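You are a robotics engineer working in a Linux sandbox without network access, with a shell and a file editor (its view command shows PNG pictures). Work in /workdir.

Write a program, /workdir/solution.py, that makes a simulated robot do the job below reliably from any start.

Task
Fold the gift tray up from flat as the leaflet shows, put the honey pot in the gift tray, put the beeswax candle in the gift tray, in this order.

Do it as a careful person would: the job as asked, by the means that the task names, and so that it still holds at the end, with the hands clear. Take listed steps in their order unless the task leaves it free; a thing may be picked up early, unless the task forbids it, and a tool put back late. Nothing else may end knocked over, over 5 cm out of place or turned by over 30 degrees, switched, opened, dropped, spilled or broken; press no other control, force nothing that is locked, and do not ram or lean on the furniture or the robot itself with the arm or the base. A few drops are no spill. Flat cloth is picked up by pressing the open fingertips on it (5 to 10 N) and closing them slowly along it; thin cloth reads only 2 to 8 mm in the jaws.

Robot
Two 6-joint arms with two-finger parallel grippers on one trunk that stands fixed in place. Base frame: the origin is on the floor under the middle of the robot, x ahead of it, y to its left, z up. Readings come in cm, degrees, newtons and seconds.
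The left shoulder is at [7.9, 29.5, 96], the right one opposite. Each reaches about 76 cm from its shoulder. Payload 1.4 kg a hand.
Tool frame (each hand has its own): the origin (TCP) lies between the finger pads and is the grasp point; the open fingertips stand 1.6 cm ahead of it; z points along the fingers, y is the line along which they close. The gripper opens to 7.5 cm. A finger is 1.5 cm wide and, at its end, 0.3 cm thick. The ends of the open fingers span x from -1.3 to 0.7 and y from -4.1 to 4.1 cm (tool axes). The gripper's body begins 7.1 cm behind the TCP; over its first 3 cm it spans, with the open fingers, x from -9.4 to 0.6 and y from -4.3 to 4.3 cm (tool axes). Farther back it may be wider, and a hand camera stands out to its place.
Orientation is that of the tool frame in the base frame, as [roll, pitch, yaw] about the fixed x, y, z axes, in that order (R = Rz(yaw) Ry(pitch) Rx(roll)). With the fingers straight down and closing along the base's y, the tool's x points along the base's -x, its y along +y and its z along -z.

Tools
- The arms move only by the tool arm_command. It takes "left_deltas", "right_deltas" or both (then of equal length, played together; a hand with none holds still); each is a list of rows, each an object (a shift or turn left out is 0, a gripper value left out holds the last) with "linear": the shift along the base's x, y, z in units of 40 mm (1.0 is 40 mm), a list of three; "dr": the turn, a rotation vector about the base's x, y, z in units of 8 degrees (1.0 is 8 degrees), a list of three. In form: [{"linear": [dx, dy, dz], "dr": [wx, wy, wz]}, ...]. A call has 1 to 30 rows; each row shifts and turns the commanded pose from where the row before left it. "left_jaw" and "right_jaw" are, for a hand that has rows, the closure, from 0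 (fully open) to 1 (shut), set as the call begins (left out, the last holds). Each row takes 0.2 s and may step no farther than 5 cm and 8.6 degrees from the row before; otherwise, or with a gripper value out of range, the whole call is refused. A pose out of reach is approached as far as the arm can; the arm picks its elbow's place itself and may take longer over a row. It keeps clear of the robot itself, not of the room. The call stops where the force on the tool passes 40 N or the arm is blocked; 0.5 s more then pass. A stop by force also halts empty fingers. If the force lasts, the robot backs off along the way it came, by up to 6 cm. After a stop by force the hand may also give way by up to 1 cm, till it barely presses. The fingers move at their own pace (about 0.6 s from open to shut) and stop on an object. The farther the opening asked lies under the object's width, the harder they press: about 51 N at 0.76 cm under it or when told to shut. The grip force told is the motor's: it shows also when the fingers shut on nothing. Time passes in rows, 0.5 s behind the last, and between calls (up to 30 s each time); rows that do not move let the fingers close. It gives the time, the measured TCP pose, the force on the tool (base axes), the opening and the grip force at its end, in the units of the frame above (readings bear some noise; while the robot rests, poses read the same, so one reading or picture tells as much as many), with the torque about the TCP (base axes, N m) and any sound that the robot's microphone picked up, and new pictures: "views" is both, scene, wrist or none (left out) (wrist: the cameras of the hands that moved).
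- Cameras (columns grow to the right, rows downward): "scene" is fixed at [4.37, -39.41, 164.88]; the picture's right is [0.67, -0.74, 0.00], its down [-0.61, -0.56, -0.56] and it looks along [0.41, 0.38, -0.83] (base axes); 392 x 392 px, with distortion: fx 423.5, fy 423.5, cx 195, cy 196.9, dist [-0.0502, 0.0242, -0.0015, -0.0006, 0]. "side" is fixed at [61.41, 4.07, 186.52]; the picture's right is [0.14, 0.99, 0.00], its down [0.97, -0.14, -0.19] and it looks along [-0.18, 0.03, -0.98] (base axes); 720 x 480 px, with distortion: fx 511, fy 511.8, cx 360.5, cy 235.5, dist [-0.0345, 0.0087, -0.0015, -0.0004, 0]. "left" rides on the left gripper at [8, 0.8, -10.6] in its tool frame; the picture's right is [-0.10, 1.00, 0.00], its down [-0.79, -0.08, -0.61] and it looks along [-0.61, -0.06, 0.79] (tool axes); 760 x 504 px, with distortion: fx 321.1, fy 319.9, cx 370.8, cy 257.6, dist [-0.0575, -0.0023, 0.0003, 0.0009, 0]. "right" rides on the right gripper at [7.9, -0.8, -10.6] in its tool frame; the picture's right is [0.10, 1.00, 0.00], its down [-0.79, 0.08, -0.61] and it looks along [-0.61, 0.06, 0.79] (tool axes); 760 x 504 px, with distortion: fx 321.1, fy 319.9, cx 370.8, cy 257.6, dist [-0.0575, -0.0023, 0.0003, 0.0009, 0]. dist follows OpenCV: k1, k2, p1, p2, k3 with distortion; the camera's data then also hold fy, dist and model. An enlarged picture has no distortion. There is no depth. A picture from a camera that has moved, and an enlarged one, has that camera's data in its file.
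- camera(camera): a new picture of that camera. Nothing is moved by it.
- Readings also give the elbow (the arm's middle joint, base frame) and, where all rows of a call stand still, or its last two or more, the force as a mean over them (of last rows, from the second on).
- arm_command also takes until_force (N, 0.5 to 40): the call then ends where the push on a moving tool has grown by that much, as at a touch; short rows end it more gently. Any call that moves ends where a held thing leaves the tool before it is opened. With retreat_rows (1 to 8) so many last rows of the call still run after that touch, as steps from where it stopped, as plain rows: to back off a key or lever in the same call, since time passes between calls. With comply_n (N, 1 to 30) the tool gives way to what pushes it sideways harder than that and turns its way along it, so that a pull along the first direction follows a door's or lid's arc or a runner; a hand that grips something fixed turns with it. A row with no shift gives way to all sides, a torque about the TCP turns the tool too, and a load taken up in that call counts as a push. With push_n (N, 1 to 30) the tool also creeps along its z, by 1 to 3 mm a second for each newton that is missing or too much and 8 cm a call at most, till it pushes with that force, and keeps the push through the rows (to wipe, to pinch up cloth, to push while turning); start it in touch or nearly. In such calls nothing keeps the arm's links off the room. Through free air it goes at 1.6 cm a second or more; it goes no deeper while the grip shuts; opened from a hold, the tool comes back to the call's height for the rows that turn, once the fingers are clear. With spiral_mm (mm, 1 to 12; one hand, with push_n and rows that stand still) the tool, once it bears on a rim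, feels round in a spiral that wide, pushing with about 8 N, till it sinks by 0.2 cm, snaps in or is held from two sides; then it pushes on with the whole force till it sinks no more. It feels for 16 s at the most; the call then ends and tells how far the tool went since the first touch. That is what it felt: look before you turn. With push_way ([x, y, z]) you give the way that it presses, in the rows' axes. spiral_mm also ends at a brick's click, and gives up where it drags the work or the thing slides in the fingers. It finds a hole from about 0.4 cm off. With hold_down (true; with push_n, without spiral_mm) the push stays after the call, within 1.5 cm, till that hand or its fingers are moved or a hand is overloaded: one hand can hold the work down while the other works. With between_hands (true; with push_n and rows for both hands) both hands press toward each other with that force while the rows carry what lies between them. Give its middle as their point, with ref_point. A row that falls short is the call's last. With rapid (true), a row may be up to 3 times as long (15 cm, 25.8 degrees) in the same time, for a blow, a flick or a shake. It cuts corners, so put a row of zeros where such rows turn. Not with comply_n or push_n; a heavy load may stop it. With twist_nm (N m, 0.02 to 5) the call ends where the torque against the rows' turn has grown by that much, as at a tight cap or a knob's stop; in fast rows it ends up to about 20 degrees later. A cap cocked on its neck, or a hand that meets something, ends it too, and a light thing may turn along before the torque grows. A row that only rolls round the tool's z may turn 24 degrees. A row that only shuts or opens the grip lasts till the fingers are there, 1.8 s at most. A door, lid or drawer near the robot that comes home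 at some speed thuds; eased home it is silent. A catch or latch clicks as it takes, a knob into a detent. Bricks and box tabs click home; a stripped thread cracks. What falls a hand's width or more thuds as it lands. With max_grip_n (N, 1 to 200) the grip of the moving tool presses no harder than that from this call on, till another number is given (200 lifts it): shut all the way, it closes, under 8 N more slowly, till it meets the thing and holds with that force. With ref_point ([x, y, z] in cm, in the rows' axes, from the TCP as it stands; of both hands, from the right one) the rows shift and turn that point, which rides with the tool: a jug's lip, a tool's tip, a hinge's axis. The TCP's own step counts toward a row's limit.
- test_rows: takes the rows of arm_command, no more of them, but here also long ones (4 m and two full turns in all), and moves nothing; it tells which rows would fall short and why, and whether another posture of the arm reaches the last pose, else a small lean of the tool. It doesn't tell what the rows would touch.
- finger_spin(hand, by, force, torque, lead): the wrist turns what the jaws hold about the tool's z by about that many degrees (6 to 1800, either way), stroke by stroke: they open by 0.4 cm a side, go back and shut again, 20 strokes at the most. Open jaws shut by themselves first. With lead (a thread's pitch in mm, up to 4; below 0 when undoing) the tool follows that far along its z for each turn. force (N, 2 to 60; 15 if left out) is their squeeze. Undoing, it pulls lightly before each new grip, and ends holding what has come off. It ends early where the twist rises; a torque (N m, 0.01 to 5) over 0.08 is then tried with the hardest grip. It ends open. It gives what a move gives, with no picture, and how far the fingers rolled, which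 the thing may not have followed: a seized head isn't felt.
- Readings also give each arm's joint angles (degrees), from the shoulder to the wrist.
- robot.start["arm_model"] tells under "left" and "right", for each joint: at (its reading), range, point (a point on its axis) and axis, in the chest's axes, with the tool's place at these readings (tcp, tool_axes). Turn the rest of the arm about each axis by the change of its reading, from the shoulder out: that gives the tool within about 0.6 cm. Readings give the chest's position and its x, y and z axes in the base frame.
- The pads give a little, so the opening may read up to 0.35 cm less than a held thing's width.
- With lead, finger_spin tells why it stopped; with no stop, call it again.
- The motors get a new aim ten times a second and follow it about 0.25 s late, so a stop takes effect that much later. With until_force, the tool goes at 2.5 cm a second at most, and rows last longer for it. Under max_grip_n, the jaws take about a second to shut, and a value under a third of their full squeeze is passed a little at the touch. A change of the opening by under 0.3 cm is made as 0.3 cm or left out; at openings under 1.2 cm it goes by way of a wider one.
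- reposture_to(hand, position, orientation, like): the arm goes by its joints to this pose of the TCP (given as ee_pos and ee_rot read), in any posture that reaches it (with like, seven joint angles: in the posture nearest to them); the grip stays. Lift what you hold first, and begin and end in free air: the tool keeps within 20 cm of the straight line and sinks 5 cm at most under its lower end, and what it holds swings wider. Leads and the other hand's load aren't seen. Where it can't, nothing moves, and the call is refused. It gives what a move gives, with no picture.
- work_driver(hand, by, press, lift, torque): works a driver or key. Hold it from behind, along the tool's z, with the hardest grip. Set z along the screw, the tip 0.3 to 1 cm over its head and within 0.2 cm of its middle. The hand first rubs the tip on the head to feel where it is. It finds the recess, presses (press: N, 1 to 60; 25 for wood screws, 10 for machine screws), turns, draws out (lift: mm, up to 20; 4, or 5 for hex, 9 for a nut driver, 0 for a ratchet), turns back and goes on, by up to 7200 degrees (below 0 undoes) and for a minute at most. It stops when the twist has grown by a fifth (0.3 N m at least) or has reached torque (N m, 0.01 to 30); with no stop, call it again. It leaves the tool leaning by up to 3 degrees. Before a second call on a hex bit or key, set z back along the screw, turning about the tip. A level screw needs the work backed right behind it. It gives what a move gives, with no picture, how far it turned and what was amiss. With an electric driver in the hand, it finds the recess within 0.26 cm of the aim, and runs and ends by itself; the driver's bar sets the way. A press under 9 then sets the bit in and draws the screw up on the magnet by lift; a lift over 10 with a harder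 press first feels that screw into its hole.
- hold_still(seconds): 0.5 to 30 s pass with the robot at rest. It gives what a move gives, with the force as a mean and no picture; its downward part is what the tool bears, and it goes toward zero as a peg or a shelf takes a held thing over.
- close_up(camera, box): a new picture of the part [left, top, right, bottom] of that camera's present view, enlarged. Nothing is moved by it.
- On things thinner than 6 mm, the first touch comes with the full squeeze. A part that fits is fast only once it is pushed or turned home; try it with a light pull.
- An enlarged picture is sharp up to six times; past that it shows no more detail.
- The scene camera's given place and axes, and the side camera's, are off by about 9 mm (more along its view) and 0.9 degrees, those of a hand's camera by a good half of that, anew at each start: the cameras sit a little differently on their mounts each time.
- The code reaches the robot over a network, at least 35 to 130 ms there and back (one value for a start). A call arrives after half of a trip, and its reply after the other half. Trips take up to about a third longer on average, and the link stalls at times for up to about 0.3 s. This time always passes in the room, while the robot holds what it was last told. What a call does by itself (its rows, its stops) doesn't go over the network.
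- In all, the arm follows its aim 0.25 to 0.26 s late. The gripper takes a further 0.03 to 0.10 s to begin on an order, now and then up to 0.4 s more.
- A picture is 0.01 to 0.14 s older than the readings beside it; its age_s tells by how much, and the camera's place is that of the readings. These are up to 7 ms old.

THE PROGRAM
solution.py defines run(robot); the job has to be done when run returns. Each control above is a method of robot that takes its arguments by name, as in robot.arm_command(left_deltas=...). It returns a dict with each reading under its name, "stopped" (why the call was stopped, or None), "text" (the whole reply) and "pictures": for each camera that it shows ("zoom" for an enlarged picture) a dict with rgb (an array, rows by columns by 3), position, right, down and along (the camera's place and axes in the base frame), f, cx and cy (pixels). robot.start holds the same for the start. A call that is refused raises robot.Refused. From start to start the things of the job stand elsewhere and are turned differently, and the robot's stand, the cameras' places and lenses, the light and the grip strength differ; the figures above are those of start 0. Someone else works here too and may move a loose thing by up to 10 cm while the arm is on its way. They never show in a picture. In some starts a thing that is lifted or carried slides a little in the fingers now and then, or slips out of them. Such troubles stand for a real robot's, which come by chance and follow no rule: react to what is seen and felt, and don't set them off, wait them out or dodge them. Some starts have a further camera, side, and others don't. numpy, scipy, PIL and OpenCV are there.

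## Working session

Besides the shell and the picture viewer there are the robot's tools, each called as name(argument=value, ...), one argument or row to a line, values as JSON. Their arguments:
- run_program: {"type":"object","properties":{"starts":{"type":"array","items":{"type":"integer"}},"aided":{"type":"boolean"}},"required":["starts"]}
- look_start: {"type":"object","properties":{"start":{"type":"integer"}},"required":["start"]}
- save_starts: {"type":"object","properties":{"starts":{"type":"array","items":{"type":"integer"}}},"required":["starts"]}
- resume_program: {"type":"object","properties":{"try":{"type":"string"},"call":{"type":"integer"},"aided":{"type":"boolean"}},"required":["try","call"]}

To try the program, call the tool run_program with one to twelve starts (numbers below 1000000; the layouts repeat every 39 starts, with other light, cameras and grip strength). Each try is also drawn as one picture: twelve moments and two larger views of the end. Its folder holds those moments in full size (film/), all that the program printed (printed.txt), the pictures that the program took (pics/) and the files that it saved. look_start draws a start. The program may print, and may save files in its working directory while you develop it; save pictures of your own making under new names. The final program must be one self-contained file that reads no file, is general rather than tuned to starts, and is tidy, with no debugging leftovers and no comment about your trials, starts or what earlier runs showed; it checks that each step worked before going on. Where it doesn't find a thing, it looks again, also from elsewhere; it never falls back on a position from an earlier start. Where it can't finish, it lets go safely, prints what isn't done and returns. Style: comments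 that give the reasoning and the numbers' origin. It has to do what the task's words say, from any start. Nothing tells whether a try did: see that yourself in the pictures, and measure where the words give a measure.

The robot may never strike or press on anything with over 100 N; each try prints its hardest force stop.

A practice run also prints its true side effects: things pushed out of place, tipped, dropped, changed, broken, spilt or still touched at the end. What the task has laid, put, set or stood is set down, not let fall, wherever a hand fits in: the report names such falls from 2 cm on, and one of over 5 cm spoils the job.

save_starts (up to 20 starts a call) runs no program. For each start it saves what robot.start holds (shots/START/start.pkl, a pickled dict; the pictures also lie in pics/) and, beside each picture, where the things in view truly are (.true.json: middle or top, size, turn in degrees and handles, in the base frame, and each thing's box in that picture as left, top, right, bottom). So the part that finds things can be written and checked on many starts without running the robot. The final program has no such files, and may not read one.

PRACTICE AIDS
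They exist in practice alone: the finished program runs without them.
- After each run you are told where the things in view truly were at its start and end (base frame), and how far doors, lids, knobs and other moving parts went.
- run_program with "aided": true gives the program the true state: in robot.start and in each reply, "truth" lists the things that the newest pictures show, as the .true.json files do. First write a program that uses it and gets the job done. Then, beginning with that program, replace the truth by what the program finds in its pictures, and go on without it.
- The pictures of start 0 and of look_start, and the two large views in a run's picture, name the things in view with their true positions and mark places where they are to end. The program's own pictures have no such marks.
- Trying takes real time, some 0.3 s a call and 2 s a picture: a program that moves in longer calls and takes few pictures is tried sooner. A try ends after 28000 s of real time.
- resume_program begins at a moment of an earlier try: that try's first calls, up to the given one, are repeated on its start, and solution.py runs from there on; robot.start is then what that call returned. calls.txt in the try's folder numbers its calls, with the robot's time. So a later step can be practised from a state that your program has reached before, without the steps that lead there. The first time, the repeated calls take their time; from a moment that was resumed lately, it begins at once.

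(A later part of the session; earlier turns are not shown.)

```bash
cd /workdir && sed -n 1,340p src/f_job.py
```

```text
# ---------------------------------------------------------------- folding

# A crease keeps this part of a bend that is held for some seconds, less about 3 degrees.
KEPT, SETTING_TIME = 0.615, 4.0
# A wall that leans out lifts its ears, and under 84 degrees they keep the rolled end's tabs out of their
# slots. An ear that sticks out is caught by the rising end flap and levers its wall outward.
WALL_ANGLE, EAR_ANGLE = 89.0, 93.0
# From 134 degrees on the roots of a wall's ears bear on the floor; this force takes it on to about 150.
CREASING_FORCE = 18.0
# With its ears folded in, a wall goes no farther than this before their tips meet the floor.
WALL_STOP = 94.0
FIRST_BEND, DROOP, ROCK = 115.0, 10.0, 65.0
SCOOP_GAP, EAR_GAP, STRADDLE = 5.5, 5.0, 3.0
SLIDING_FORCE, PIN_FORCE = 5.0, 11.0
# The card's friction on the table, and the moment (N cm) of the blank's weight about the table's edge.
FRICTION, TIPPING_MOMENT = 0.55, 3.6
# Distances and directions from which the hands watch the tray; the later ones serve when it is not seen.
POSTS = (25, 90), (36, 90), (30, 60), (30, 115)
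# The inner fingertip's way in rolling an end, as u, z, the hand's tilt and the opening: first it sweeps
# the flap up and over, then it tucks the inner wall down along the arc that this swings in.
SWEEP = [(20.0, 11.0, 22, 0.0), (19.5, 4.8, 22, 0.0), (17.0, 5.3, 22, 0.0), (15.0, 6.8, 22, 0.0), (13.0, 7.5, 22, 0.0),
         (10.5, 7.5, 22, 5.0), (9.0, 7.5, 22, 5.0), (6.6, 7.2, 22, 5.0)]
TUCK = [(4.7, 6.0, 22, 5.0), (4.7, 4.4, 12, 4.5), (5.2, 3.0, 4, 3.9), (5.6, 1.8, 0, 3.5), (6.1, 0.9, 0, 3.0),
        (6.8, 0.8, 0, 2.2)]


def springs_back_to(bend):
    return KEPT * bend - 3


def overbend_for(angle):
    return (angle + 3) / KEPT


def leanings(tilts=(14, 28), step=45):
    """(tilt, tool axes) for a finger that only has to press."""
    return [(tilt, pointing(camera, tilt, way)) for camera in range(90, 271, 45)
            for tilt, way in [(0, 0), *itertools.product(tilts, range(0, 360, step))]]


def dragging(poses):
    """The poses after the first, each with the force that presses the card down and overcomes its friction."""
    return [pose.pressing(SLIDING_FORCE * (FRICTION * way / (length(way) + 0.05) - UP))
            for pose, way in zip(poses[1:], np.diff([pose.point for pose in poses], axis=0))]


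class Folder(Mover):
    """The leaflet's steps. Each one looks before it touches the tray, and looks again at what it has done."""

    def __init__(self, robot):
        super().__init__(robot)
        self.presses = dict.fromkeys(SIGNS, 0)
        self.clicked = set()
        # How often each step, as (name, arguments...), has been begun.
        self.tries = collections.Counter()
        self.outcomes = [{}]

    def survey(self):
        """Calibrates the arms on the flat blank, and finds it, the table's edge, the pot and the candle."""
        start = self.robot.start["pictures"]
        shots = [(arm, view, arm.joints_in(view)) for arm in self.arms for view in [View(start[arm.name])]]
        for arm in self.arms:
            self.synchronise(arm)
        # From the outside across the table, then back at its front edge, then forward at the things.
        stations = [((38, 27, 97), 110, 5, 0), ((30, 18, 93), 165, 15, 180), ((30, 27, 99), 180, 8, 0),
                    ((34, 36, 95), 200, 4, 180), ((33, 16, 96), 215, 4, 180)]
        for number, ((x, y, z), camera, tilt, way) in enumerate(stations):
            x, y = [x, y] + min(self.variety - 1, 1) * self.dice.uniform(0, 6, 2)
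            self.travel({arm: Pose([x, y * arm.side, z], pointing(camera * arm.side, tilt, way)) for arm in self.arms},
                        gaps=dict.fromkeys(self.arms, OPEN))
            shots += [(arm, *self.picture(arm)) for arm in self.arms]
            if number == 2:
                for arm in self.arms:
                    self.tracker.seat_camera(arm, [view for owner, view, _ in shots if owner is arm])
            if number >= 2 and self.make_out(shots):
                return
        raise Failed("the blank, the table's edge, the pot or the candle was not found")

    def make_out(self, shots):
        """Tries to find everything in the survey's pictures, taking the newest ones first."""
        self.tray.state[[0, 1, 5]] = 42, 0, 0
        self.tray.state[:] = search([view for _, view, _ in shots[-2:]], self.tray, 26, 2.0, 90, 5.0).state
        self.tracker.doubt(10, 30)
        sights = []
        for arm, view, joints in shots[::-1]:
            if self.tracker.fit(arm, view, joints, 6, 10):
                sights.append((arm, view, joints))
        for arm, view, joints in sights:
            arm.place_camera(view, arm.true_pose(joints), arm.error)
        if not all(sum(owner is arm for owner, _, _ in sights) >= 2 for arm in self.arms):
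            return False
        views = [view for _, view, _ in sights]
        self.edge = find_table_edge(views, self.tray)
        if self.edge is None:
            return False
        for name in SHAPES:
            self.things[name] = find_thing(name, views, self.tray, (self.edge + 4, -55), (self.edge + 40, 62))
        self.things = {name: foot for name, foot in self.things.items() if foot is not None}
        return len(self.things) == len(SHAPES)

    def watching(self, arm, distance=25, way=90):
        """A pose beside the tray from which this hand's camera sees it in the clear half of its picture."""
        axes = pointing(180 + 15 * arm.side, 35, -way * arm.side)
        point = self.tray.middle - axes @ [-1, 0, distance]
        return self.above(arm, Pose([max(point[0], 30), *point[1:]], axes), CRUISE)

    def begin_alone(self, options, what, gap):
        """Brings a hand to the first pose of the best (score, arm, poses, ...), while the other watches from afar."""
        idle = {arm: self.watching(arm, 36) for arm in self.arms}
        paths, *chosen = self.choose([(score, {arm: poses, self.other(arm): [idle[self.other(arm)]] * len(poses)},
                                       arm, poses, *more) for score, arm, poses, *more in options], what)
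        self.travel({arm: poses[0] for arm, poses in paths.items()}, gaps={chosen[0]: gap})
        return chosen

    def expect(self, hinges, *outcomes):
        """Notes the angles that a step may leave these creases at, the intended ones first."""
        angles = [*outcomes, [self.tray[hinge] for hinge in hinges]]
        self.outcomes = [dict(zip(hinges, np.atleast_1d(outcome))) for outcome in angles]

    def review(self, *post):
        """Sets both hands to watch, and finds what has become of the tray and where the things now stand."""
        self.travel({arm: self.watching(arm, *post) for arm in self.arms})
        for arm in self.arms:
            if length(arm.pose.point - arm.aim.point) > 1.2 or length(turn_vector(arm.pose.axes @ arm.aim.axes.T)) > 2.2:
                self.synchronise(arm)
        self.tray.lay()
        self.tracker.doubt(0.8, 4, folds={hinge: 8 if hinge in self.outcomes[0] else 2.5 for hinge in HINGES})
        for e in self.clicked:
            # A locked end holds its ears and the long walls square, and hides the edges that would show it.
            for hinge in [("wall", s) for s in SIGNS] + [("ear", e, s) for s in SIGNS]:
                self.tray[hinge] = 89
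                self.tracker.reset(36 + HINGES.index(hinge), 0.5)
        views = self.look(*self.arms, guesses=[self.tray.folded(outcome) for outcome in self.outcomes])
        self.outcomes = [{}]
        self.notice(views)
        edge = find_table_edge(views, self.tray)
        if edge is not None and abs(edge - self.edge) < 1.5:
            self.edge = edge

    def has_moved(self, *arms):
        """Looks at the tray once more, and tells whether it is no longer where the hands were sent for it."""
        before = self.tray.copy()
        self.look(*arms)
        return length(self.tray.middle - before.middle) > 1.5 or abs(wrap(self.tray.yaw - before.yaw)) > 6

    # ---- sliding the flat blank

    def slide(self, stages):
        """Slides the flat blank through these states with a fingertip of each hand pressed on it."""
        tray = self.tray
        choices = {arm: [] for arm in self.arms}
        for arm, (u, v) in itertools.product(self.arms, itertools.product((-11.5, -6, 0, 6, 11.5), (-8.5, 0, 8.5))):
            points = np.array([stage.at(u, v, CARD) for stage in stages])
            if points[:, 0].min() > self.edge + 3 and (points[2] - stages[2].middle)[1] * arm.side > 4:
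                # A finger that digs in as it is held back jams, and one that lifts loses the card.
                way = (points[-1] - points[0]) / (length(points[-1] - points[0]) + 1)
                postures = [(self.ease(arm, poses[::2]) - abs(arm.digs_in(poses[2], way)) - tilt / 150, poses)
                            for tilt, axes in leanings() for poses in [[touching(point, axes) for point in points]]]
                choices[arm] += sorted(postures, key=lambda posture: -posture[0])[:4]
        # Fingers far apart and on opposite sides of the middle steer best.
        options = [(min(a, b, apart(left[::2], 0, right[::2], 0) - 5) + length(left[0].point - right[0].point) / 30
                    - length(left[0].point + right[0].point - 2 * tray.middle) / 20,
                    {arm: [poses[0].moved(4 * UP), poses[0], *dragging(poses)]
                     for arm, poses in zip(self.arms, (left, right))})
                   for (a, left), (b, right) in itertools.product(*choices.values())]
        paths, = self.choose(options, "slide the blank")
        self.travel({arm: poses[0] for arm, poses in paths.items()}, gaps=dict.fromkeys(self.arms, 0.0))
        if self.has_moved(*self.arms):
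            return
        self.press({arm: poses[1] for arm, poses in paths.items()}, SLIDING_FORCE)
        # The soft arms trail and the fingers creep, so what is still missing is seen and made up.
        goal, spots = stages[-1], {arm: tray.local(arm.pose.point) for arm in self.arms}
        for _ in range(5):
            spin, shift = wrap(goal.yaw - tray.yaw), goal.middle - tray.middle
            creep = max(length(tray.local(arm.pose.point) - spot) for arm, spot in spots.items())
            if abs(spin) < 4 and length(shift) < 0.9 or creep > 3:
                break
            drags = {arm: dragging([Pose(arm.aim.turned(part * spin * UP, tray.middle).point + part * shift * [1, 1, 0],
                                         arm.aim.axes) for part in np.linspace(0, 1, 6)]) for arm in self.arms}
            if (min(self.room(arm, poses) for arm, poses in drags.items()) < 0.3 or self.objection(drags)
                    or max(length(arm.aim.point - arm.pose.point) for arm in self.arms) > 3.5):
                break
            self.move(drags, pace=1.5, rest=2)
            tray.move(0.85 * spin * UP, tray.middle, 0.85 * shift).lay()
            self.tracker.doubt(2, 10)
            self.look(*self.arms, span=4, loaded=True)
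        self.move({arm: [arm.pose.moved(UP), arm.pose.moved([0, 2 * arm.side, 6])] for arm in self.arms}, pace=2.5, rest=1)

    def way_to_edge(self):
        """The next stages toward lying lengthwise to the robot, with one end flap out over the table's edge."""
        askew = wrap(self.tray.yaw, 180)
        # The robot's column, at x = 8.2, stops the blank's end, which is up to 21 cm from its middle.
        x = max(self.edge + (9 if abs(askew) < 40 else 13), 31)
        plans = [self.tray.stages([x, lane], np.clip(-askew, -50, 50)) for lane in np.arange(-14, 15, 2)]
        # Both hands work best in the middle, but the blank must pass the pot and the candle.
        return max(plans, key=lambda plan: 10 * min(self.berth(*plan[1:]), 3) - abs(plan[-1].middle[1]))

    # ---- the creases

    def swing(self, arm, hinge, hold, angle):
        """Turns a gripped panel about its crease; the table holds the floor against it."""
        angles = np.linspace(self.tray.lay()[hinge], angle, int(abs(angle - self.tray[hinge]) / 12) + 2)
        self.go(arm, *[self.tray.folded({hinge: a}).place(hinge, hold) for a in angles[1:]], pace=0.9, rest=1)
        self.tray[hinge] = angle

    def crease(self, arm, hinge, hold, bend):
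        """Overbends a gripped panel, follows it back to where it stands by itself, and lets go."""
        self.swing(arm, hinge, hold, bend)
        self.wait(SETTING_TIME)
        self.swing(arm, hinge, hold, springs_back_to(bend))
        self.let_go(arm)

    def pinch(self, arm):
        self.grip(arm, 0)
        # The card reads 0.2 cm in the jaws.
        if arm.gap < 0.08:
            raise Failed("the fingers missed the card")

    def let_go(self, arm):
        self.grip(arm, STRADDLE)
        self.go(arm, arm.aim.back(4.5), pace=1.5)

    def wall_holds(self, s, places=(-3, 0, 3), leans=(-30, -15, 0, 15, 30)):
        return [on_panel(u, s * (WALL_HINGE + 2.3), lean - 90 * s, flip)
                for u in places for lean in leans for flip in SIGNS]

    def scoops(self, hand, s, places):
        """The eight best ways (score, poses) for a hand to slip a finger under a flat wall and swing it up."""
        tray, wall, ways = self.tray, ("wall", s), []
        for hold in self.wall_holds(s, places):
            swing = [tray.folded({wall: a}).place(wall, hold) for a in (35, 80, FIRST_BEND, springs_back_to(FIRST_BEND))]
            # The lower fingertip goes 2.4 cm in under the wall, clear of the table, where it would jam.
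            entry = touching(tray.at(hold.point[0], s * (WALL_EDGE - 2.4), 0.6), swing[0].axes, SCOOP_GAP)
            outside = entry.moved(4.5 * s * tray.axes[:, 1])
            poses = [outside.moved(3 * UP), outside, entry]
            ways.append((min(self.ease(hand, poses, SCOOP_GAP), self.ease(hand, swing)),
                         poses + swing[1:] + [swing[-1].back(4.5)]))
        return sorted(ways, key=lambda way: -way[0])[:8]

    def in_turn(self, hand, scoop, helper, poses):
        """Both hands' poses in step: one waits under the wall till its helper has left, and then swings it."""
        poses = poses + [poses[0], self.above(helper, poses[0], CRUISE), self.watching(helper)]
        return {hand: scoop[:2] + scoop[2:3] * (len(poses) - 2) + scoop[3:],
                helper: poses + [self.watching(helper, 36)] * len(scoop[3:])}

    def scoop(self, hand, wall, entry, pivot, axis, tip):
        """Has the blank tipped about an axis by tip(degrees) till a wall's edge is up, and goes in under it."""
        flat = self.tray
        spot = wall, flat.local(entry.point)[0], wall[1] * WALL_EDGE
        rate = np.radians(np.cross(axis, flat.face(*spot)[0] - pivot)[2])
        tipped, edge = [flat.copy().move(a * axis, pivot) for a in np.arange(-1, 7, 0.1) / rate], flat.face(*spot)[0]
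        # The edge should be 2 cm up; the fingertip just gets under it at 1.4.
        for least in 2.0, 1.8, 1.6, 1.4, 1.4:
            tip(np.clip((TABLE + 3.0 - edge[2]) / rate, -6, 12))
            view = self.picture(hand)[0]
            contrast, best = max((edge_contrast(view, state, *spot), k) for k, state in enumerate(tipped))
            # The edge gives 0.4 to 0.65, anything else in view under 0.15.
            if contrast < 0.25:
                raise Failed("the wall's edge was not seen")
            edge = tipped[best].face(*spot)[0]
            if least < edge[2] - TABLE < 4.4:
                # The higher the edge, the farther the finger can keep from the table.
                shift = (edge - flat.face(*spot)[0]) * [1, 1, 0] + np.clip((edge[2] - TABLE - 1.8) / 2, 0, 0.7) * UP
                return self.go(hand, hand.aim.moved(shift * UP), entry.moved(shift), pace=0.7)
        raise Failed("the blank did not tip up")

    def stand_up(self, hand, s):
        """Shuts the fingers on the wall that lies on the lower one, and folds it."""
        tray, wall = self.tray, ("wall", s)
        self.expect([wall], springs_back_to(FIRST_BEND) - 5, 45, 22)
        self.pinch(hand)
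        # The closing finger lifts this side of the blank and pushes it away a little.
        tray.move(9 * s * tray.axes[:, 0], tray.at(0, -s * WALL_HINGE), -0.9 * s * tray.axes[:, 1])
        tray[wall] = 27
        self.tracker.doubt(1.0, 3, 3, {wall: 5})
        # The wall is in the fingers, so the look only refines where its crease is.
        with contextlib.suppress(Failed):
            self.look(self.other(hand), loaded=True)
        self.go(self.other(hand), self.watching(self.other(hand), 36), pace=3)
        self.crease(hand, wall, tray.hold_of(wall, hand.pose), FIRST_BEND)

    def seesaw_presses(self, presser, s):
        """(score, poses, lever) for pressing the end flap down beyond the table's edge, off its side s."""
        tray = self.tray
        for lever, v, tilt in itertools.product((2.6, 1.9, 1.5, 1.2, 0.9, 0.6), (2.5, 4.5), (15, 21, 26, 30)):
            point = tray.at(0, -s * v, CARD)
            point += tray.axes[:, 0] * (self.edge - lever - point[0]) / tray.axes[0, 0]
            touch = touching(point, pointing(180, tilt, 180))
            poses = [touch.moved([3.5, 0, 3]), touch, touch.moved(-0.25 * lever * UP).pressing(-TIPPING_MOMENT / lever * UP),
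                     touch.moved([0.4, 0, 0.4])]
            # The edge is known to about 0.5 cm. The robot's guard lets a hand nearer the more it leans
            # back, but from 21 degrees on the gripper's wide root is in the way of the rising blank.
            promise = np.exp(-0.5 / lever ** 2 - (max(tilt - 21, 0) / 15) ** 2)
            yield promise * min(self.ease(presser, poses) + 1, 2), poses, lever

    def first_wall(self):
        """Seesaws the blank on the table's edge to get under a long wall, and folds that."""
        far, options = np.sign(self.tray.axes[0, 0]), []
        for hand in self.arms:
            presser, s = self.other(hand), int(far * hand.side)
            for (a, scoop), (b, press, lever) in itertools.product(self.scoops(hand, s, (3 * far, 5.5 * far)),
                                                                   self.seesaw_presses(presser, s)):
                a = min(a, apart(scoop[1:3], SCOOP_GAP, press[1:3], 0) - 3, 2)
                options.append((min(a, 1 + a / 10) * max(b, 0), self.in_turn(hand, scoop, presser, press),
                                hand, ("wall", s), lever))
        paths, hand, wall, lever = self.choose(options, "seesaw the blank")
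        presser = self.other(hand)
        self.travel({arm: poses[0] for arm, poses in paths.items()}, gaps={hand: SCOOP_GAP, presser: 0})
        if self.has_moved(*self.arms):
            return
        self.move({arm: poses[1:2] for arm, poses in paths.items()}, pace=0.5)

        def tip(more):
            force = np.clip(TIPPING_MOMENT / lever * more / 10 - presser.force[2], 0, 12)
            self.go(presser, presser.aim.moved(-lever * sin(more) * UP).pressing(-force * UP), pace=0.3, rest=1)

        self.scoop(hand, wall, paths[hand][2], np.array([self.edge, 0, TABLE]), -LEFT, tip)
        self.go(presser, *paths[presser][3:5], pace=0.5)
        self.travel({presser: self.watching(presser)})
        self.stand_up(hand, wall[1])

    def take(self, arm, panel, hold):
        """Goes down over a standing panel from just above it and grips it. Returns the grip as it came out."""
        pose = self.tray.place(panel, hold)
        self.go(arm, pose.back(4.5), pose)
        self.pinch(arm)
        return self.tray.hold_of(panel, arm.pose)

    def second_wall(self, s):
        """Tips the blank up by the standing wall to get under the other one, and folds that."""
        tray, standing, options = self.tray, ("wall", -s), []
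        pivot, axis = tray.at(0, -s * WALL_HINGE), s * tray.axes[:, 0]
        for hand in self.arms:
            holder = self.other(hand)
            for (a, scoop), hold in itertools.product(self.scoops(hand, s, (-3, 0, 3)), self.wall_holds(-s)):
                pose = tray.place(standing, hold)
                poses = [pose.back(4.5), pose, pose.turned(24 * axis, pivot)]
                b = min(self.ease(holder, poses, STRADDLE), apart(scoop[:3], SCOOP_GAP, poses, STRADDLE) - 5)
```

```bash
cd /workdir && sed -n 341,650p src/f_job.py
```

```text
                options.append((min(a, b) + (a + b) / 10, self.in_turn(hand, scoop, holder, poses), hand, hold))
        paths, hand, hold = self.choose(options, "tip the blank up")
        holder, before = self.other(hand), tray.copy()
        self.travel({arm: poses[0] for arm, poses in paths.items()}, gaps={hand: SCOOP_GAP, holder: STRADDLE})
        if self.has_moved(*self.arms):
            return
        outside, entry = tray.follow(before, paths[hand][1:3])
        self.go(hand, outside)
        self.take(holder, standing, hold)
        upright = holder.aim

        def tip(more):
            self.go(holder, holder.aim.turned(more * axis, pivot), pace=0.6, rest=1)

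        # The crease opens by some degrees before it bears the blank's weight.
        tip(DROOP)
        self.scoop(hand, ("wall", s), entry, pivot, axis, tip)
        self.go(holder, upright, pace=0.6)
        self.let_go(holder)
        self.travel({holder: self.watching(holder)})
        self.stand_up(hand, s)

    def comfort(self, tray):
        """How well a crosswise tray lies: the hands need 10 cm round its ears, and reach best at x = 37, y = 0."""
        ears = np.array([tray.at(12 * e, WALL_HINGE * s) for e in SIGNS for s in SIGNS])
        room = min(length(ears - foot).min() for foot in self.things.values())
        return min(room, 10) / 2 - (tray.middle[1] / 8) ** 2 - abs(tray.middle[0] - 37) / 8

    def ways_across(self):
        """The stages of the best ways to lie crosswise, turning either way, so that each hand has one end."""
        places = list(itertools.product(np.maximum([33, 35, 37, 39], self.edge + 7), range(-8, 11, 2)))
        return [max((self.tray.stages(place, spin) for place in places),
                    key=lambda plan: min(self.berth(*plan[1:]), 3) + self.comfort(plan[-1]))
                for spin in wrap(np.array([90, -90]) - self.tray.yaw) if abs(spin) < 110]

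    def lies_across(self):
        # Dragging loosens a wall that has been set, so from then on it takes a clearly better place.
        worth = 2.0 if any(self.presses.values()) else 0.5
        return (abs(wrap(self.tray.yaw - 90, 180)) < 15
                and all(self.comfort(stages[-1]) < self.comfort(self.tray) + worth for stages in self.ways_across()))

    def turn_across(self):
        self.drag(self.ways_across())

    def shift_tray(self):
        """Drags the tray a little way, for a step that does not succeed where it lies."""
        tray = self.tray
        x = tray.middle[0] + (3 if tray.middle[0] < max(38, self.edge + 10) else -3)
        self.drag([tray.stages([x, tray.middle[1] + y], -wrap(tray.yaw, 90)) for y in (-2, 0, 2)])

    def drag(self, ways):
        """Drags the tray by a wall through one of these lists of stages; through half of it if the wrist can't do more."""
        tray, options = self.tray, []
        standing = [s for s in SIGNS if tray["wall", s] > 40]
        for stages, count, s, upright in itertools.product(ways, (5, 3), standing, (0, 1)):
            wall, berth = ("wall", s), min(self.berth(*stages[1:]), 3)
            held = [stage.folded({wall: max(tray[wall], 85 * upright)}) for stage in stages[:count]]
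            for arm, hold in itertools.product(self.arms, self.wall_holds(s, (0,))):
                poses = [stage.place(wall, hold) for stage in [tray, *held[::2], stages[count - 1]]]
                poses = [poses[0].back(4.5)] + poses + [poses[-1].back(4.5)]
                room = min(self.ease(arm, poses, STRADDLE), berth, 1.5)
                if room > 0.2:
                    score = min(room, 0.8) * count + (room + berth + max(self.comfort(stages[-1]), -2)) / 4
                    options.append((score, arm, poses, wall, hold, held))
        arm, _, wall, hold, held = self.begin_alone(options, "drag the tray", STRADDLE)
        if self.has_moved(*self.arms):
            return
        hold = self.take(arm, wall, hold)
        self.go(arm, *[stage.place(wall, hold).moved(0.7 * UP) for stage in [tray, *held[1:]]])
        tray.state[:6] = held[-1].state[:6]
        self.go(arm, tray.place(wall, hold), pace=0.5)
        self.let_go(arm)

    def pin(self, works, spots, what, gap, swept=()):
        """Chooses among (score, arm, poses, ...) for one hand, and pins the floor at one of the spots with the other.

        The pinning hand keeps clear of the tray as it is and as it will be (swept). Returns the
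        working hand, which is then at its first pose, its poses and the rest; None if the tray has moved.
        """
        tray, options, walls = self.tray, [], self.tray.rim("floor")
        for worker in self.arms:
            holder = self.other(worker)
            best = sorted((work for work in works if work[1] is worker and work[0] > 0), key=lambda work: -work[0])[:6]
            for spot, (tilt, axes) in itertools.product(spots, leanings((14, 21, 28, 35), 30)) if best else ():
                touch = touching(tray.at(*spot, CARD), axes)
                pin = [touch.moved(7.5 * UP), touch]
                b = min(2 * finger_room(touch, 0, walls) - 0.5, self.spare(holder, pin))
                if b > 0:
                    b = min(b, self.ease(holder, pin, 0, tray), *(self.ease(holder, pin[1:], 0, state) for state in swept))
                for a, _, poses, *more in best if b > 0.1 else ():
                    c = apart(poses, gap, pin[1:], 0) - 5
                    options.append((min(a, b, c) + (a + b + min(c, 3)) / 10 - tilt / 80,
                                    {worker: poses, holder: pin + [touch.pressing(-PIN_FORCE * UP)] * (len(poses) - 2)},
                                    worker, *more))
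        paths, worker, *more = self.choose(options, what)
        holder, before = self.other(worker), tray.copy()
        self.travel({arm: poses[0] for arm, poses in paths.items()}, gaps={worker: gap, holder: 0})
        if self.has_moved(*self.arms):
            return None
        touch, = tray.follow(before, paths[holder][1:2])
        self.press({holder: touch}, PIN_FORCE)
        self.tracker.doubt(0.3, 1.5)
        self.look(worker)
        return worker, tray.follow(before, paths[worker]), *more

    def unpin(self, holder):
        self.go(holder, holder.pose, holder.pose.moved(7.5 * UP), pace=2)

    def set_wall(self, s):
        """Pushes a wall over the floor and presses its crease, so that it stands upright afterward."""
        tray, wall, works = self.tray, ("wall", s), []
        bend, inward = overbend_for(WALL_ANGLE), -s * tray.axes[:, 1]
        top = np.array([tray.face(wall, u, s * WALL_EDGE)[0] for u in np.arange(-6, 6, 0.3)])
        # The push is a little steeper than square to the overbent wall, which spares the soft wrist.
        # A wall that has been pressed before and still leans needs more.
        push = (CREASING_FORCE + 1.5 * self.presses[s]) * (0.36 * inward - 0.93 * UP)
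        for arm, u, (tilt, axes) in itertools.product(self.arms, (-3, 3), leanings((20, 35))):
            if axes[:, 2] @ inward > -0.01 and tray.at(u, 0)[1] * arm.side > tray.middle[1] * arm.side:
                faces = [tray.folded({wall: a}).face(wall, u, s * (WALL_HINGE + 4.1)) for a in np.linspace(tray[wall], bend, 9)]
                arc = [touching(point, axes, 0, normal) for point, normal in faces]
                poses = [arc[0].moved(5 * UP - 2.5 * inward), arc[0].moved(-2.5 * inward)] + arc
                # A flank that overhangs the wall's top edge would jam on it.
                flank = min(finger_room(arc[0], 0, top) + 0.5, 0.3)
                room = min(self.ease(arm, poses, 0, tray, wall), 2)
                works.append((min(room + axes[:, 2] @ inward, 3 * room, 1.5 + 4 * flank), arm, poses + [arc[-1].pressing(push)]))
        swept = [tray.folded({wall: a}) for a in np.linspace(75, bend, 6)]
        taken = self.pin(works, [(u, -2.5 * s) for u in (-5, 5)], "push a wall over", 0, swept)
        if taken:
            arm, (*poses, _) = taken
            self.expect([wall, ("ear", 1, s), ("ear", -1, s)], (WALL_ANGLE, -23, -23), (94, -42, -42), (82, -5, -5))
            self.go(arm, *poses[:3], pace=0.8, rest=1)
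            self.insist(arm, poses[3:], 5.5)
            # The sideways part comes first, or the finger would slide down the still steep wall.
            self.go(arm, poses[-1].pressing(push * [1, 1, 0.35]), poses[-1].pressing(push))
            self.presses[s] += 1
            self.wait(SETTING_TIME)
            self.go(arm, poses[-1], *poses[-3::-2], poses[0])
            self.unpin(self.other(arm))

    def arm_at(self, e):
        """The arm on the side of this end of the crosswise tray."""
        return self.arm(e * self.tray.axes[1, 0])

    def fold_ear(self, e, s):
        """Grips an ear from above and swings it in across the end."""
        tray, arm, ear, works = self.tray, self.arm_at(e), ("ear", e, s), []
        # The whole swing is more than the wrist can roll, so one finger pushes the ear as far as 20 degrees.
        angles = np.linspace(max(tray[ear], 20), overbend_for(EAR_ANGLE), 5)
        for lean, flip in itertools.product((-30, -15, 0, 15, 30), SIGNS):
            hold = on_panel(e * (EAR_HINGE + 4.2), s * (WALL_HINGE + 2.4), lean - 90 * s, flip)
            swing = [tray.folded({ear: a}).place(ear, hold) for a in angles]
            # Askew to the ear, the outer finger would pass its end, so the hand starts nearer to the crease.
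            nearer = hold.moved(-1.3 * e * sin(angles[0] - tray[ear]) * FORWARD)
            astride = Pose(tray.place(ear, nearer).point, swing[0].axes)
            poses = [astride.moved(4.5 * UP), astride, *swing, swing[2].back(4.5)]
            works.append((min(self.ease(arm, poses[:2], EAR_GAP, tray), self.ease(arm, poses[2:], 0.3, tray, ear)),
                          arm, poses, hold))
        places = (6, 11.5) if tray["outer", -e] < 10 else (6,)
        taken = self.pin(works, [(-e * u, v) for u in places for v in (-2, 2)], "fold an ear", EAR_GAP)
        if taken:
            _, poses, hold = taken
            self.expect([ear], 90, 65, 45, 22)
            self.go(arm, *poses[:3])
            self.pinch(arm)
            tray[ear] = angles[0]
            hold = tray.hold_of(ear, arm.pose)
            tray["wall", s] = WALL_ANGLE
            self.crease(arm, ear, hold, angles[-1])
            self.unpin(self.other(arm))

    def straighten(self, s):
        """Bends a wall with folded ears in again, since its crease's friction keeps any lean that it is given."""
        tray, wall, options = self.tray, ("wall", s), []
        for arm, hold in itertools.product(self.arms, self.wall_holds(s)):
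            poses = [tray.place(wall, hold).back(4.5), tray.place(wall, hold), tray.folded({wall: WALL_STOP}).place(wall, hold)]
            options.append((self.ease(arm, poses, STRADDLE, tray, wall), arm, poses, hold))
        arm, _, hold = self.begin_alone(options, "straighten a wall", STRADDLE)
        if self.has_moved(*self.arms):
            return
        self.expect([wall], WALL_ANGLE)
        hold = self.take(arm, wall, hold)
        self.swing(arm, wall, hold, WALL_STOP + 4)
        self.swing(arm, wall, hold, WALL_ANGLE)
        self.let_go(arm)

    def raise_end(self, e):
        """Rocks the tray up over the crease of an end flap, which lies on the table; the flap then stands off it."""
        tray, flap, options = self.tray, ("outer", e), []
        pivot, axis = tray.at(e * OUTER_HINGE, 0), e * tray.axes[:, 1]
        for arm, s in itertools.product(self.arms, SIGNS):
            wall = ("wall", s)
            for hold in self.wall_holds(s, leans=(-35, -20, -8, 8, 20, 35)):
                pose, firm = tray.place(wall, hold), tray.folded({wall: WALL_STOP}).place(wall, hold)
                poses = [pose.back(4.5), pose] + [firm.turned(a * axis, pivot) for a in np.linspace(0, ROCK, 5)]
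                room = min(self.ease(arm, poses[:2], STRADDLE, tray, wall), self.ease(arm, poses))
                options.append((room * max(-poses[-1].axes[2, 2], 0.1), arm, poses, wall, hold))
        arm, _, wall, hold = self.begin_alone(options, "rock the tray", STRADDLE)
        if self.has_moved(*self.arms):
            return
        self.expect([flap], springs_back_to(ROCK) - 5, 20)
        hold = self.take(arm, wall, hold)
        # Held against its stop, the wall is not worked loose by the rocking.
        self.swing(arm, wall, hold, WALL_STOP)
        pivot, axis = tray.at(e * OUTER_HINGE, 0), e * tray.axes[:, 1]
        poses = [arm.aim.turned(a * axis, pivot) for a in np.linspace(0, ROCK, 7)]
        self.go(arm, *poses[1:], pace=0.9)
        self.wait(SETTING_TIME)
        self.go(arm, *poses[-2::-1], pace=0.9)
        self.swing(arm, wall, hold, WALL_ANGLE)
        self.let_go(arm)

    def way_round(self, e):
        """The inner fingertip's way in rolling this end, from the state that it is in."""
        if self.tray["top", e] + self.tray["inner", e] < 60:
            return SWEEP + TUCK
        # An end that has sprung open again lies over its ears like a roof. The outer finger takes it up
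        # by its corner; the inner one, 5.9 cm farther in and 3 cm higher, passes over the roof.
        way = [(OUTER_HINGE + END_HEIGHT * cos(a) - 6.0, END_HEIGHT * sin(a) + 2.8, 38, 6.5)
               for a in np.linspace(self.tray["outer", e], 85, 4)]
        (u, z, *hand) = way[0]
        return [(u + 2, 12, *hand), (u + 2, z, *hand), *way, *TUCK]

    def roll_end(self, e):
        """Sweeps an end flap up and over with one finger while the other backs it, and seats its tabs."""
        tray, arm, way, works = self.tray, self.arm_at(e), self.way_round(e), []
        inward = angle_of(*(-e * tray.axes[:2, 0]))
        for camera in (90, -90):
            poses = []
            for u, z, tilt, gap in way:
                axes = pointing(inward + camera, tilt, inward)
                closing = axes[:, 1] * np.sign(axes[:, 1] @ unit(inward))
                poses.append(Pose(tray.at(e * u, 0, z) - gap / 2 * closing, axes))
            works.append((min(self.ease(arm, [pose], gap) for pose, (*_, gap) in zip(poses, way)), arm, poses))
        spots = [(-e * u, v) for u in (4, 5, 6) for v in (-3, -1.5, 0, 1.5, 3)]
        taken = self.pin(works, spots, "roll an end", way[0][3])
        if taken:
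            hinges, stood = [("outer", e), ("top", e), ("inner", e)], tray["outer", e] > 80
            self.expect(hinges, (52, 42, 68), (90, 70, 110), (52, 30, 5), (25, 42, 68))
            self.heard = ""
            for (*_, gap), pose in zip(way[1:], taken[1][1:]):
                self.insist(arm, [pose], 4.0, gap=gap, pace=0.6)
            self.seat_tabs(arm, e)
            self.unpin(self.other(arm))
            # An end that stood by itself even before has its tabs in, whether they were heard or not.
            if "click" in self.heard or stood:
                self.clicked.add(e)
                self.outcomes.insert(0, dict.fromkeys(hinges, 90))
                self.travel({self.other(arm): self.watching(self.other(arm))})
                self.level_top(arm, e)

    def seat_tabs(self, arm, e):
        """Pinches the rolled end shut and draws its inner wall down, which puts the tabs into their slots."""
        # The tabs scrape over the floor for their last 2 cm, and jam unless they are pushed from low down.
        for height in (0.9, 1.9, 1.4):
            pose = Pose(self.tray.at(e * EAR_HINGE, 0, height), arm.aim.axes)
            self.nudge(arm, pose, gap=0 if height < 1 else None)
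            self.grip(arm, 0)
            if abs(arm.gap - 3 * CARD) > 0.2:
                raise Failed("the end did not close round its ears")
            # Lightly shut fingers slip on the outer wall and take the inner one down with them.
            self.grip(arm, 0, 6)
            self.nudge(arm, pose.moved(-0.5 * UP).pressing(-11 * UP), rest=2)
            self.nudge(arm, arm.pose)
            if "click" in self.heard:
                break
            self.grip(arm, 1.4)
        self.grip(arm, STRADDLE)
        self.go(arm, pose.moved(7 * UP), pace=1.5)

    def level_top(self, arm, e):
        """Presses the strip on top of a rolled end level, since its creases' friction leaves it 10 degrees short."""
        # Turned by 40 degrees, the shut fingertips span the strip with half a cm to spare on either side.
        touches = [Pose(self.tray.at(e * (EAR_HINGE - 0.45), 0, END_HEIGHT), turn(spin * UP) @ arm.aim.axes)
                   for spin in (40, -40)]
        touch = max(touches, key=lambda pose: self.ease(arm, [pose]))
        self.go(arm, touch.moved(2.5 * UP), gap=0, pace=1.5)
        self.press({arm: touch}, 17)
        self.go(arm, arm.pose, touch.moved(3 * UP))

    def locked(self, e):
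        return e in self.clicked and self.tray["outer", e] > 75

    def next_fold(self):
        """The leaflet's first step that is not done yet, as (method, arguments...); None when the tray stands."""
        tray = self.tray
        low, high = sorted(SIGNS, key=lambda s: tray["wall", s])
        open_ends = [e for e in SIGNS if not self.locked(e)]
        if tray["wall", high] < 40:
            stages = self.way_to_edge()
            there = (abs(stages[-1].middle - tray.middle)[:2] < [1.5, 4]).all() and abs(wrap(tray.yaw, 180)) < 7
            return (self.first_wall,) if there else (self.slide, stages)
        if tray["wall", low] < 40:
            return self.second_wall, low
        if open_ends and not self.lies_across():
            return (self.turn_across,)
        walls = [low, high] if len(open_ends) == 2 else []
        rolls = sum(self.tries["roll_end", e] for e in SIGNS)
        # An ear a few degrees short is folded once more, but is no reason to give up.
        ears = [(e, s) for e in open_ends for s in SIGNS
                if not (83 if self.tries["fold_ear", e, s] < 2 else 76) < tray["ear", e, s] < 105]
        todo = ([(self.set_wall, s) for s in walls if tray["wall", s] < 84 and max(tray["ear", e, s] for e in SIGNS) < 45]
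                + [(self.fold_ear, *ear) for ear in ears]
                + [(self.raise_end, e) for e in open_ends if tray["outer", e] < 27]
                + [(self.straighten, s) for s in walls if tray["wall", s] < 85 and self.tries["straighten", s] <= rolls]
                + [(self.roll_end, e) for e in open_ends])
        return todo[0] if todo else None
```

```bash
cd /workdir && cat src/g_fill.py; cat dev/hook.py; cat sum.sh
```

```text
# ---------------------------------------------------------------- filling the tray

# Each thing is gripped at this height: the pot at its middle, the domed candle where it is widest.
GRIP_HEIGHT = {"honey pot": 3.0, "beeswax candle": 1.4}
# The two stand this far from the middle of the tray, whose inside is 16 cm long.
SPOT = 3.6
# The pot's weight pulls the hand 1.5 cm under these heights.
LOW, OVER_THE_WALL, HOVER = 3.0, END_HEIGHT + 3.0, 9.5


def width_of(name):
    return 2 * SHAPES[name][..., 0].max()


class Job(Folder):
    def ways_in(self, name):
        """(score, arm, poses) to pick a thing up, carry it low to the tray, lift it over the wall and set it down."""
        tray, foot, ways = self.tray, self.things[name], []
        arm = self.arm(foot[1] - tray.middle[1])
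        spot = max((tray.at(u, 0, CARD) for u in (-SPOT, SPOT)),
                   key=lambda spot: sum(length(spot - self.things[other]) for other in self.placed) - length(spot - foot) / 10)
        outside = [point for point in np.linspace(foot, spot, 40) if (abs(tray.local(point)[:2]) > [14, 11]).any()]
        beside = [foot, *outside][-1]
        # The fingers lean only about their closing line, so that the pads lie flat on the thing's sides.
        for camera, tilt in itertools.product(range(0, 360, 20), (0, 12, 24, 36, 48)):
            grasp = Pose(foot + GRIP_HEIGHT[name] * UP, pointing(camera, tilt, camera + 180)).back(-0.7)
            pick = [grasp.back(HOVER), grasp]
            a = self.ease(arm, pick, OPEN, tray, name)
            for spin in range(-100, 101, 20) if a > 0 else ():
                carry = [grasp.turned(part * spin * UP, foot).moved(place - foot + lift * UP) for part, place, lift in (
                    (0.5, (foot + beside) / 2, LOW), (1, beside, LOW), (1, beside, OVER_THE_WALL),
                    (1, spot, OVER_THE_WALL - CARD), (1, spot, 0))]
                b = self.ease(arm, carry, width_of(name) + 1.6, tray, name)
                ways.append((min(a, b) + (a + b) / 10 - tilt / 100 - abs(spin) / 500 if b > 0 else b, arm, pick + carry))
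        return ways

    def seek(self, arm, name):
        """Looks for a thing that is not where it was, from several sides and ever farther round."""
        foot = self.things[name]
        for camera, shift in (180, 0), (180 - 60 * arm.side, 8), (180 + 60 * arm.side, -8):
            self.travel({arm: self.above(arm, Pose(foot + [-4, shift * arm.side, 0], pointing(camera)), CRUISE + 8)})
            if name in self.notice([self.picture(arm)[0]], 25):
                return
        raise Failed(f"the {name} was not seen")

    def put_in(self, name):
        """Stands the pot or the candle in the tray."""
        planned, shift = self.things[name], np.zeros(3)
        arm, (_, grasp, *carry) = self.begin_alone(self.ways_in(name), f"put the {name} in the tray", OPEN)
        # It may be moved while the hand is on its way, so the last look is from just above it.
        for distance in HOVER, 6.0:
            self.go(arm, grasp.moved(shift).back(distance), rest=1)
            if name not in self.notice([self.picture(arm)[0]]):
                return self.seek(arm, name)
            shift = self.things[name] - planned
            if length(shift) > 2.5 or name in self.placed:
                return
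        grasp = grasp.moved(shift)
        self.go(arm, grasp.back(6.0), grasp.back(1.5))
        self.go(arm, grasp, pace=0.4, rest=1)
        self.grip(arm, 0, 25)
        try:
            self.carry(arm, name, grasp, carry)
        except Failed:
            if self.holds(arm, name):
                self.go(arm, arm.pose, *self.route(arm, grasp.moved(2 * UP), grasp.point[2] + OVER_THE_WALL))
                self.set_down(arm, name, grasp)
            else:
                self.things[name] = np.array([*arm.pose.point[:2], TABLE])
            raise

    def holds(self, arm, name):
        return abs(arm.gap - width_of(name)) < 0.8

    def carry(self, arm, name, grasp, way):
        """Takes the gripped thing low over the table to the tray, then over its wall and down into it."""
        def go(*poses, **options):
            if not self.holds(arm, name):
                raise Failed(f"the {name} is not in the fingers")
            self.go(arm, *poses, **options)

        before = self.tray.copy()
        go(grasp.moved(LOW * UP), pace=0.6)
        go(*way[:2], pace=1.5)
        self.look(self.other(arm))
        rise, over, down = self.tray.follow(before, way[2:])
        go(rise, over, rest=1)
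        # The weight pulls the soft arm aside by up to a cm, which is made up before the narrow way down.
        down = down.moved((over.point - arm.pose.point) * [1, 1, 0])
        go(down.moved(2 * UP))
        go(down.moved(UP))
        self.set_down(arm, name, down)
        self.placed[name] = self.tray.local(self.things[name])

    def set_down(self, arm, name, pose):
        """Lowers the held thing till the surface bears it, which going 3 mm too far makes sure of, and lets go."""
        self.go(arm, pose.moved(-0.3 * UP), pace=0.3, rest=2)
        self.things[name] = np.array([*arm.pose.back(0.7).point[:2], TABLE])
        self.go(arm, Pose(arm.pose.point * [1, 1, 0] + arm.aim.point * UP, arm.aim.axes), gap=width_of(name) + 1.6, rest=3)
        self.go(arm, arm.aim.moved(OVER_THE_WALL * UP))

    def next_step(self):
        if len(self.things) < len(SHAPES):
            return (self.survey,)
        return self.next_fold() or next(((self.put_in, name) for name in SHAPES if name not in self.placed), None)

    def back_off(self):
        """Opens what the fingers hold and takes both hands up and out of the work, as far as they will go."""
        for arm in self.arms:
            if 0.08 < arm.gap < OPEN - 0.3:
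                with contextlib.suppress(Failed):
                    self.grip(arm, min(arm.gap + 2.0, OPEN))
        for arm in 2 * sorted(self.arms, key=lambda arm: -arm.pose.point[2]):
            # Straight back along the fingers is best; near the robot's body or the other hand it may be barred.
            for out in [arm.pose.back(3), *(arm.pose.moved([x, y * arm.side, 3]) for x, y in ((0, 0), (3, 0), (1, 3)))]:
                way = [self.above(arm, out, height) for height in (TABLE, TABLE + 9, CRUISE)]
                way.append(self.above(arm, way[-1].moved(max(26 - arm.side * out.point[1], 0) * arm.side * LEFT), CRUISE))
                with contextlib.suppress(Failed):
                    if length(arm.pose.point - way[-1].point) > 6 and not self.objection({arm: way}):
                        self.go(arm, *way, pace=1.5)
        for arm in self.arms:
            with contextlib.suppress(Failed):
                self.synchronise(arm)

    def attempt(self, action, *arguments):
        """Does one step and gets clear if it goes wrong. Tells whether all went well."""
        try:
            action(*arguments)
        except Failed as failure:
            print(f"{action.__name__}: {failure}")
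            self.back_off()
            return False
        return True

    def work(self):
        failures = collections.Counter()
        while step := self.next_step():
            name = (step[0].__name__, *(part for part in step[1:] if isinstance(part, (int, str))))
            self.tries[name] += 1
            if self.tries[name] > (14 if step[0] == self.slide else 8):
                raise Failed(f"{name[0]} did not succeed")
            self.variety = 1 + 0.5 * failures[name]
            if failures[name] % 3 == 2 and max(self.tray["wall", s] for s in SIGNS) > 40:
                self.attempt(self.shift_tray)
                failures[name] += 1
            else:
                failures[name] += not self.attempt(*step)
            if self.edge is not None and not any(self.attempt(self.review, *post) for post in POSTS):
                raise Failed("the tray was lost from sight")


def run(robot):
    job = Job(robot)
    try:
        job.work()
        print("The tray is folded, with the honey pot and the beeswax candle in it.")
    except Failed as failure:
        left = [] if all(map(job.locked, SIGNS)) else ["folding the tray"]
        left += [f"putting the {name} in" for name in SHAPES if name not in job.placed]
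        print(f"Stopped because {failure}. Not done: {', '.join(left) or 'the last look at the result'}.")

# ======== development hook
import pickle,time,traceback,base64,zlib
from PIL import Image
OUT=open('out.txt','w'); LOG=[]
def say(*a): print(*a,file=OUT,flush=True)
class Proxy:
    def __init__(s,robot): s._r=robot; s.start=robot.start; s.Refused=robot.Refused; s.n=N0; s.truth=robot.start.get('truth'); s.clock=robot.start.get('clock',0); s.log('start',{},robot.start)
    def log(s,name,kw,r):
        d={k:v for k,v in r.items() if k!='pictures'}
        d['cams']={c:{a:b for a,b in p.items() if a!='rgb'} for c,p in r.get('pictures',{}).items()}
        for c,p in r.get('pictures',{}).items(): Image.fromarray(p['rgb']).save(f'p{s.n:03d}_{c}.png',compress_level=1)
        d['call']=name; d['kw']=kw; d['n']=s.n; s.last=r
        if r.get('pictures') and 'truth' in r: s.truth=r['truth']
        s.clock=r.get('clock',s.clock); LOG.append(d)
        with open('log.pkl','ab') as f: pickle.dump(d,f)
    def __getattr__(s,name):
        def f(**kw):
            try: r=getattr(s._r,name)(**kw)
            except s.Refused as e: say('REFUSED',name,e); raise
            s.n+=1; s.log(name,kw,r)
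            if name=='test_rows' and 'short' in r['text']: say('   test',r['text'][:5],r['text'][r['text'].find('('):][:70])
            x=[f'{k}={v}' for k,v in r.items() if ('reach' in k or 'heard' in k or k=='stopped') and v]
            if x: say('   !!',s.n,x)
            return r
        return f
def st(t):
    f=lambda k:'/'.join('%d'%round(t[h]) if t[h]==t[h] else '?' for h in HINGES if h[0] in k)
    s=t.state; return (f'({s[0]:.1f},{s[1]:.1f},{s[2]-74:.1f}) l{np.round(s[3])+0:.0f},{np.round(s[4])+0:.0f} y{s[5]:.1f} W{f("wall")} E{f("ear")} O{f(("outer","top","inner"))}').replace(' E0/0/0/0','').replace(' O0/0/0/0/0/0','').replace(' l0,0','').replace(' W0/0','')
def install(job):
    P=job.robot; fit0=Tracker.fit; move0=Mover.move; choose0=Mover.choose
    def fit(self,arm,view,joints,*a,**k):
        pre=pickle.dumps(([x.__dict__ for x in self.arms],self.tray.state,self.spread,arm.name,joints,a,k,{x:y for x,y in view.__dict__.items() if np.size(y)<20}))
        ok=fit0(self,arm,view,joints,*a,**k); fit.n+=1
        open(f'f{fit.n:03d}.pkl','wb').write(pre); Image.fromarray(view.rgb).save(f'f{fit.n:03d}.png',compress_level=1)
        Image.fromarray(draw(view,self.tray)).save(f'o{fit.n:03d}.jpg',quality=85)
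        T=st(true_tray(P.truth,self.tray)) if P.truth else ''
        say(f'{P.n} fit{fit.n}',arm.name[0],'ok' if ok else 'BAD','%d/%d m%.0f'%(self.quality[1],self.quality[0],self.quality[2]),st(self.tray),*(['| T',T] if T!=fit.T else [])); fit.T=T
        return ok
    fit.n=0; fit.T=''; Tracker.fit=fit
    def move(self,paths,*a,**k):
        try: return move0(self,paths,*a,**k)
        finally:
            who=traceback.extract_stack(limit=6); who=[w for w in who[:-1] if w.name not in('go','grip','travel','pinch','nudge')][-1]
            for arm in {**paths,**(k.get('gaps') or {})}:
                e=inverse(arm.side,*arm.sent)[0]-arm.measured
                say(f'{P.n} t{P.clock:.0f} {who.name}:{who.lineno}',arm.name[0],','.join('%.1f'%x for x in arm.aim.point-[0,0,74]),'off',','.join('%.1f'%x for x in arm.pose.point-arm.aim.point),'%.0f°'%length(turn_vector(arm.pose.axes@arm.aim.axes.T)),'gap',arm.gap,*(['%.0fN'%P.last[arm.name+'_finger_force']] if arm.gap>0.5 and P.last.get(arm.name+'_finger_force',0)>1 else []),*(['F',np.round(arm.force)] if arm.force.any() else []))
                with open('lag.pkl','ab') as f: pickle.dump((arm.name,arm.planned,arm.way,e,arm.force,k.get('pace',1),k.get('rest',0),who.name,who.lineno),f)
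    Mover.move=move
    def choose(self,options,what,*a,**k):
        options=list(options); r=choose0(self,options,what,*a,**k); sc=[o[0] for o in options if o[1] is r[0]]
        say('   choose',what,len(options),'best %.1f took %.1f'%(max(o[0] for o in options),sc[0]),[x for x in r[1:] if isinstance(x,(tuple,int,float))],*[f'{arm.name[0]} cam{angle_of(*p[-1].axes[:2,0]):.0f} tilt{np.degrees(np.arccos(-p[-1].axes[2,2])):.0f} way{angle_of(*p[-1].axes[:2,2]):.0f}' for arm,p in r[0].items()]); return r
    Mover.choose=choose
    notice0=Mover.notice
    def notice(self,*a,**k):
        t=time.time(); r=notice0(self,*a,**k); T={t['name']:t.get('centre') for t in P.truth or []}
        say('   notice',*[f"{n[0]}{'' if n in r else '?'} {f[:2]} T{T.get(n)}" for n,f in self.things.items()],'%.1fs'%(time.time()-t)); return r
    Mover.notice=notice
    def peek(self,arm):
        self.robot.camera(camera=self.other(arm).name)
        ends=[self.tray.local(arm.pose.point+k*arm.gap/2*arm.pose.axes[:,1]) for k in (1,-1)]
        say('   peek',P.n,'tips',*['%.1f,%.1f,%.1f'%tuple(x) for x in sorted(ends,key=lambda x:abs(x[0]))],st(true_tray(P.truth,self.tray)).replace('nan','?') if P.truth else '')
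    Mover.peek=peek
def checkpoint(job,k):
    d={a:b for a,b in job.__dict__.items() if a!='robot'}
    open(f'state{k}.pkl','wb').write(pickle.dumps((job.robot.n,flat(d)))); say(f'=== step {k} call {job.robot.n} t{job.robot.clock:.0f}')
def flat(d):
    T=d['tracker']; r={k:v for k,v in d.items() if k not in('arms','tracker','tray')}
    return dict(rest=r,arms=[a.__dict__ for a in d['arms']],tray=T.tray.state,spread=T.spread)
def run(robot):
    P=Proxy(robot)
    if STATE:
        s=pickle.loads(zlib.decompress(base64.b64decode(STATE)))[1]; job=Job.__new__(Job); job.robot=P; job.__dict__.update(presses={1:0,-1:0},tries=collections.Counter(),clicked=set(),placed={},variety=1.0,dice=np.random.default_rng(0),outcomes=[{}]); job.arms=[Arm.__new__(Arm) for _ in range(2)]
        for a,d in zip(job.arms,s['arms']): a.__dict__.update(d)
        job.tracker=Tracker(job.arms); job.tray=job.tracker.tray; job.tray.state[:]=s['tray']; job.tracker.spread=s['spread']; job.__dict__.update(s['rest']); job.placed=job.placed or {}
    else: job=Job(P)
    install(job)
    attempt0=Job.attempt; count=[K0]
    class Done(Exception): pass
    def attempt(self,action,*args):
        rev=action.__name__=='review'
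        if not rev:
            checkpoint(job,count[0])
            if count[0]>=K1: raise Done
            count[0]+=1; tag=[x for x in args if isinstance(x,(int,str))]; say('>>>',action.__name__,tag)
        def f(*a):
            try: action(*a)
            except Failed as e:
                w=[x for x in traceback.extract_tb(e.__traceback__) if x.name not in('f','move','go','nudge','grip')]
                say('FAILED',e,*[f'{x.name}:{x.lineno}' for x in w]); raise
        f.__name__=action.__name__
        r=attempt0(self,f,*args)
        if rev and r or job.edge is None: say('<<<',st(job.tray),'| T',st(true_tray(P.truth,job.tray)) if P.truth else '','edge %.1f'%(job.edge or 0))
        return r
    Job.attempt=attempt
    try: job.work(); checkpoint(job,count[0]); print('finished after',count[0],'steps'); say('FINISHED')
    except Done: print('reached step',count[0])
    except Exception as e:
        say(traceback.format_exc()); print('GAVE UP in step',count[0]-1,e)
#!/bin/bash
# sum.sh run [start]: one line for each step
for d in /workdir/runs/$1_start${2:-*}; do echo "## ${d##*/}"; python3 - $d <<'P'
import sys,re
line=''
for l in open(sys.argv[1]+'/out.txt'):
    l=l.rstrip()
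    if l.startswith('==='): p=l.split(); k=f'{p[2]}@{p[4]}'
    elif l.startswith('>>>'): line=k+' '+re.sub(r"[\[\]',]",'',l[4:])
    elif l.startswith('FAILED'): line+=' **'+l[7:130]+'**'
    elif '!!' in l: line+=' click' if 'click' in l else ' (left)' if 'left the tool' in l else ' ['+l.split('[',1)[1][1:60]+']'
    elif l.startswith('<<<'):
        e,t=l[4:].split('| T'); t=t.split('edge')[0]
        E=re.findall(r'[WEO][-\d/?]+',e); T=re.findall(r'[WEO][-\d/?]+',t)
        kind={'first_wall':'W','second_wall':'W','set_wall':'WE','fold_ear':'E','raise_end':'EO','roll_end':'WO','turn_across':'W'}.get(line.split()[1],'')
        pos=re.sub(r',-?0\.[01]\)',')',e.split(' W')[0].split(' E')[0].split(' O')[0]) if line.split()[1] in('slide','turn_across','survey','roll_end') else ''
        print(line,pos,*[x for x in E if x[0] in kind],*(['|']+[x for x in T if x[0] in kind] if kind else [])); line=''
    elif l.startswith('FINISHED'): print(l)
    elif re.match(r'[\w<>.]+(Error|Failed|Slipped)',l): print(line,l[:200]); line=''
P
done
```

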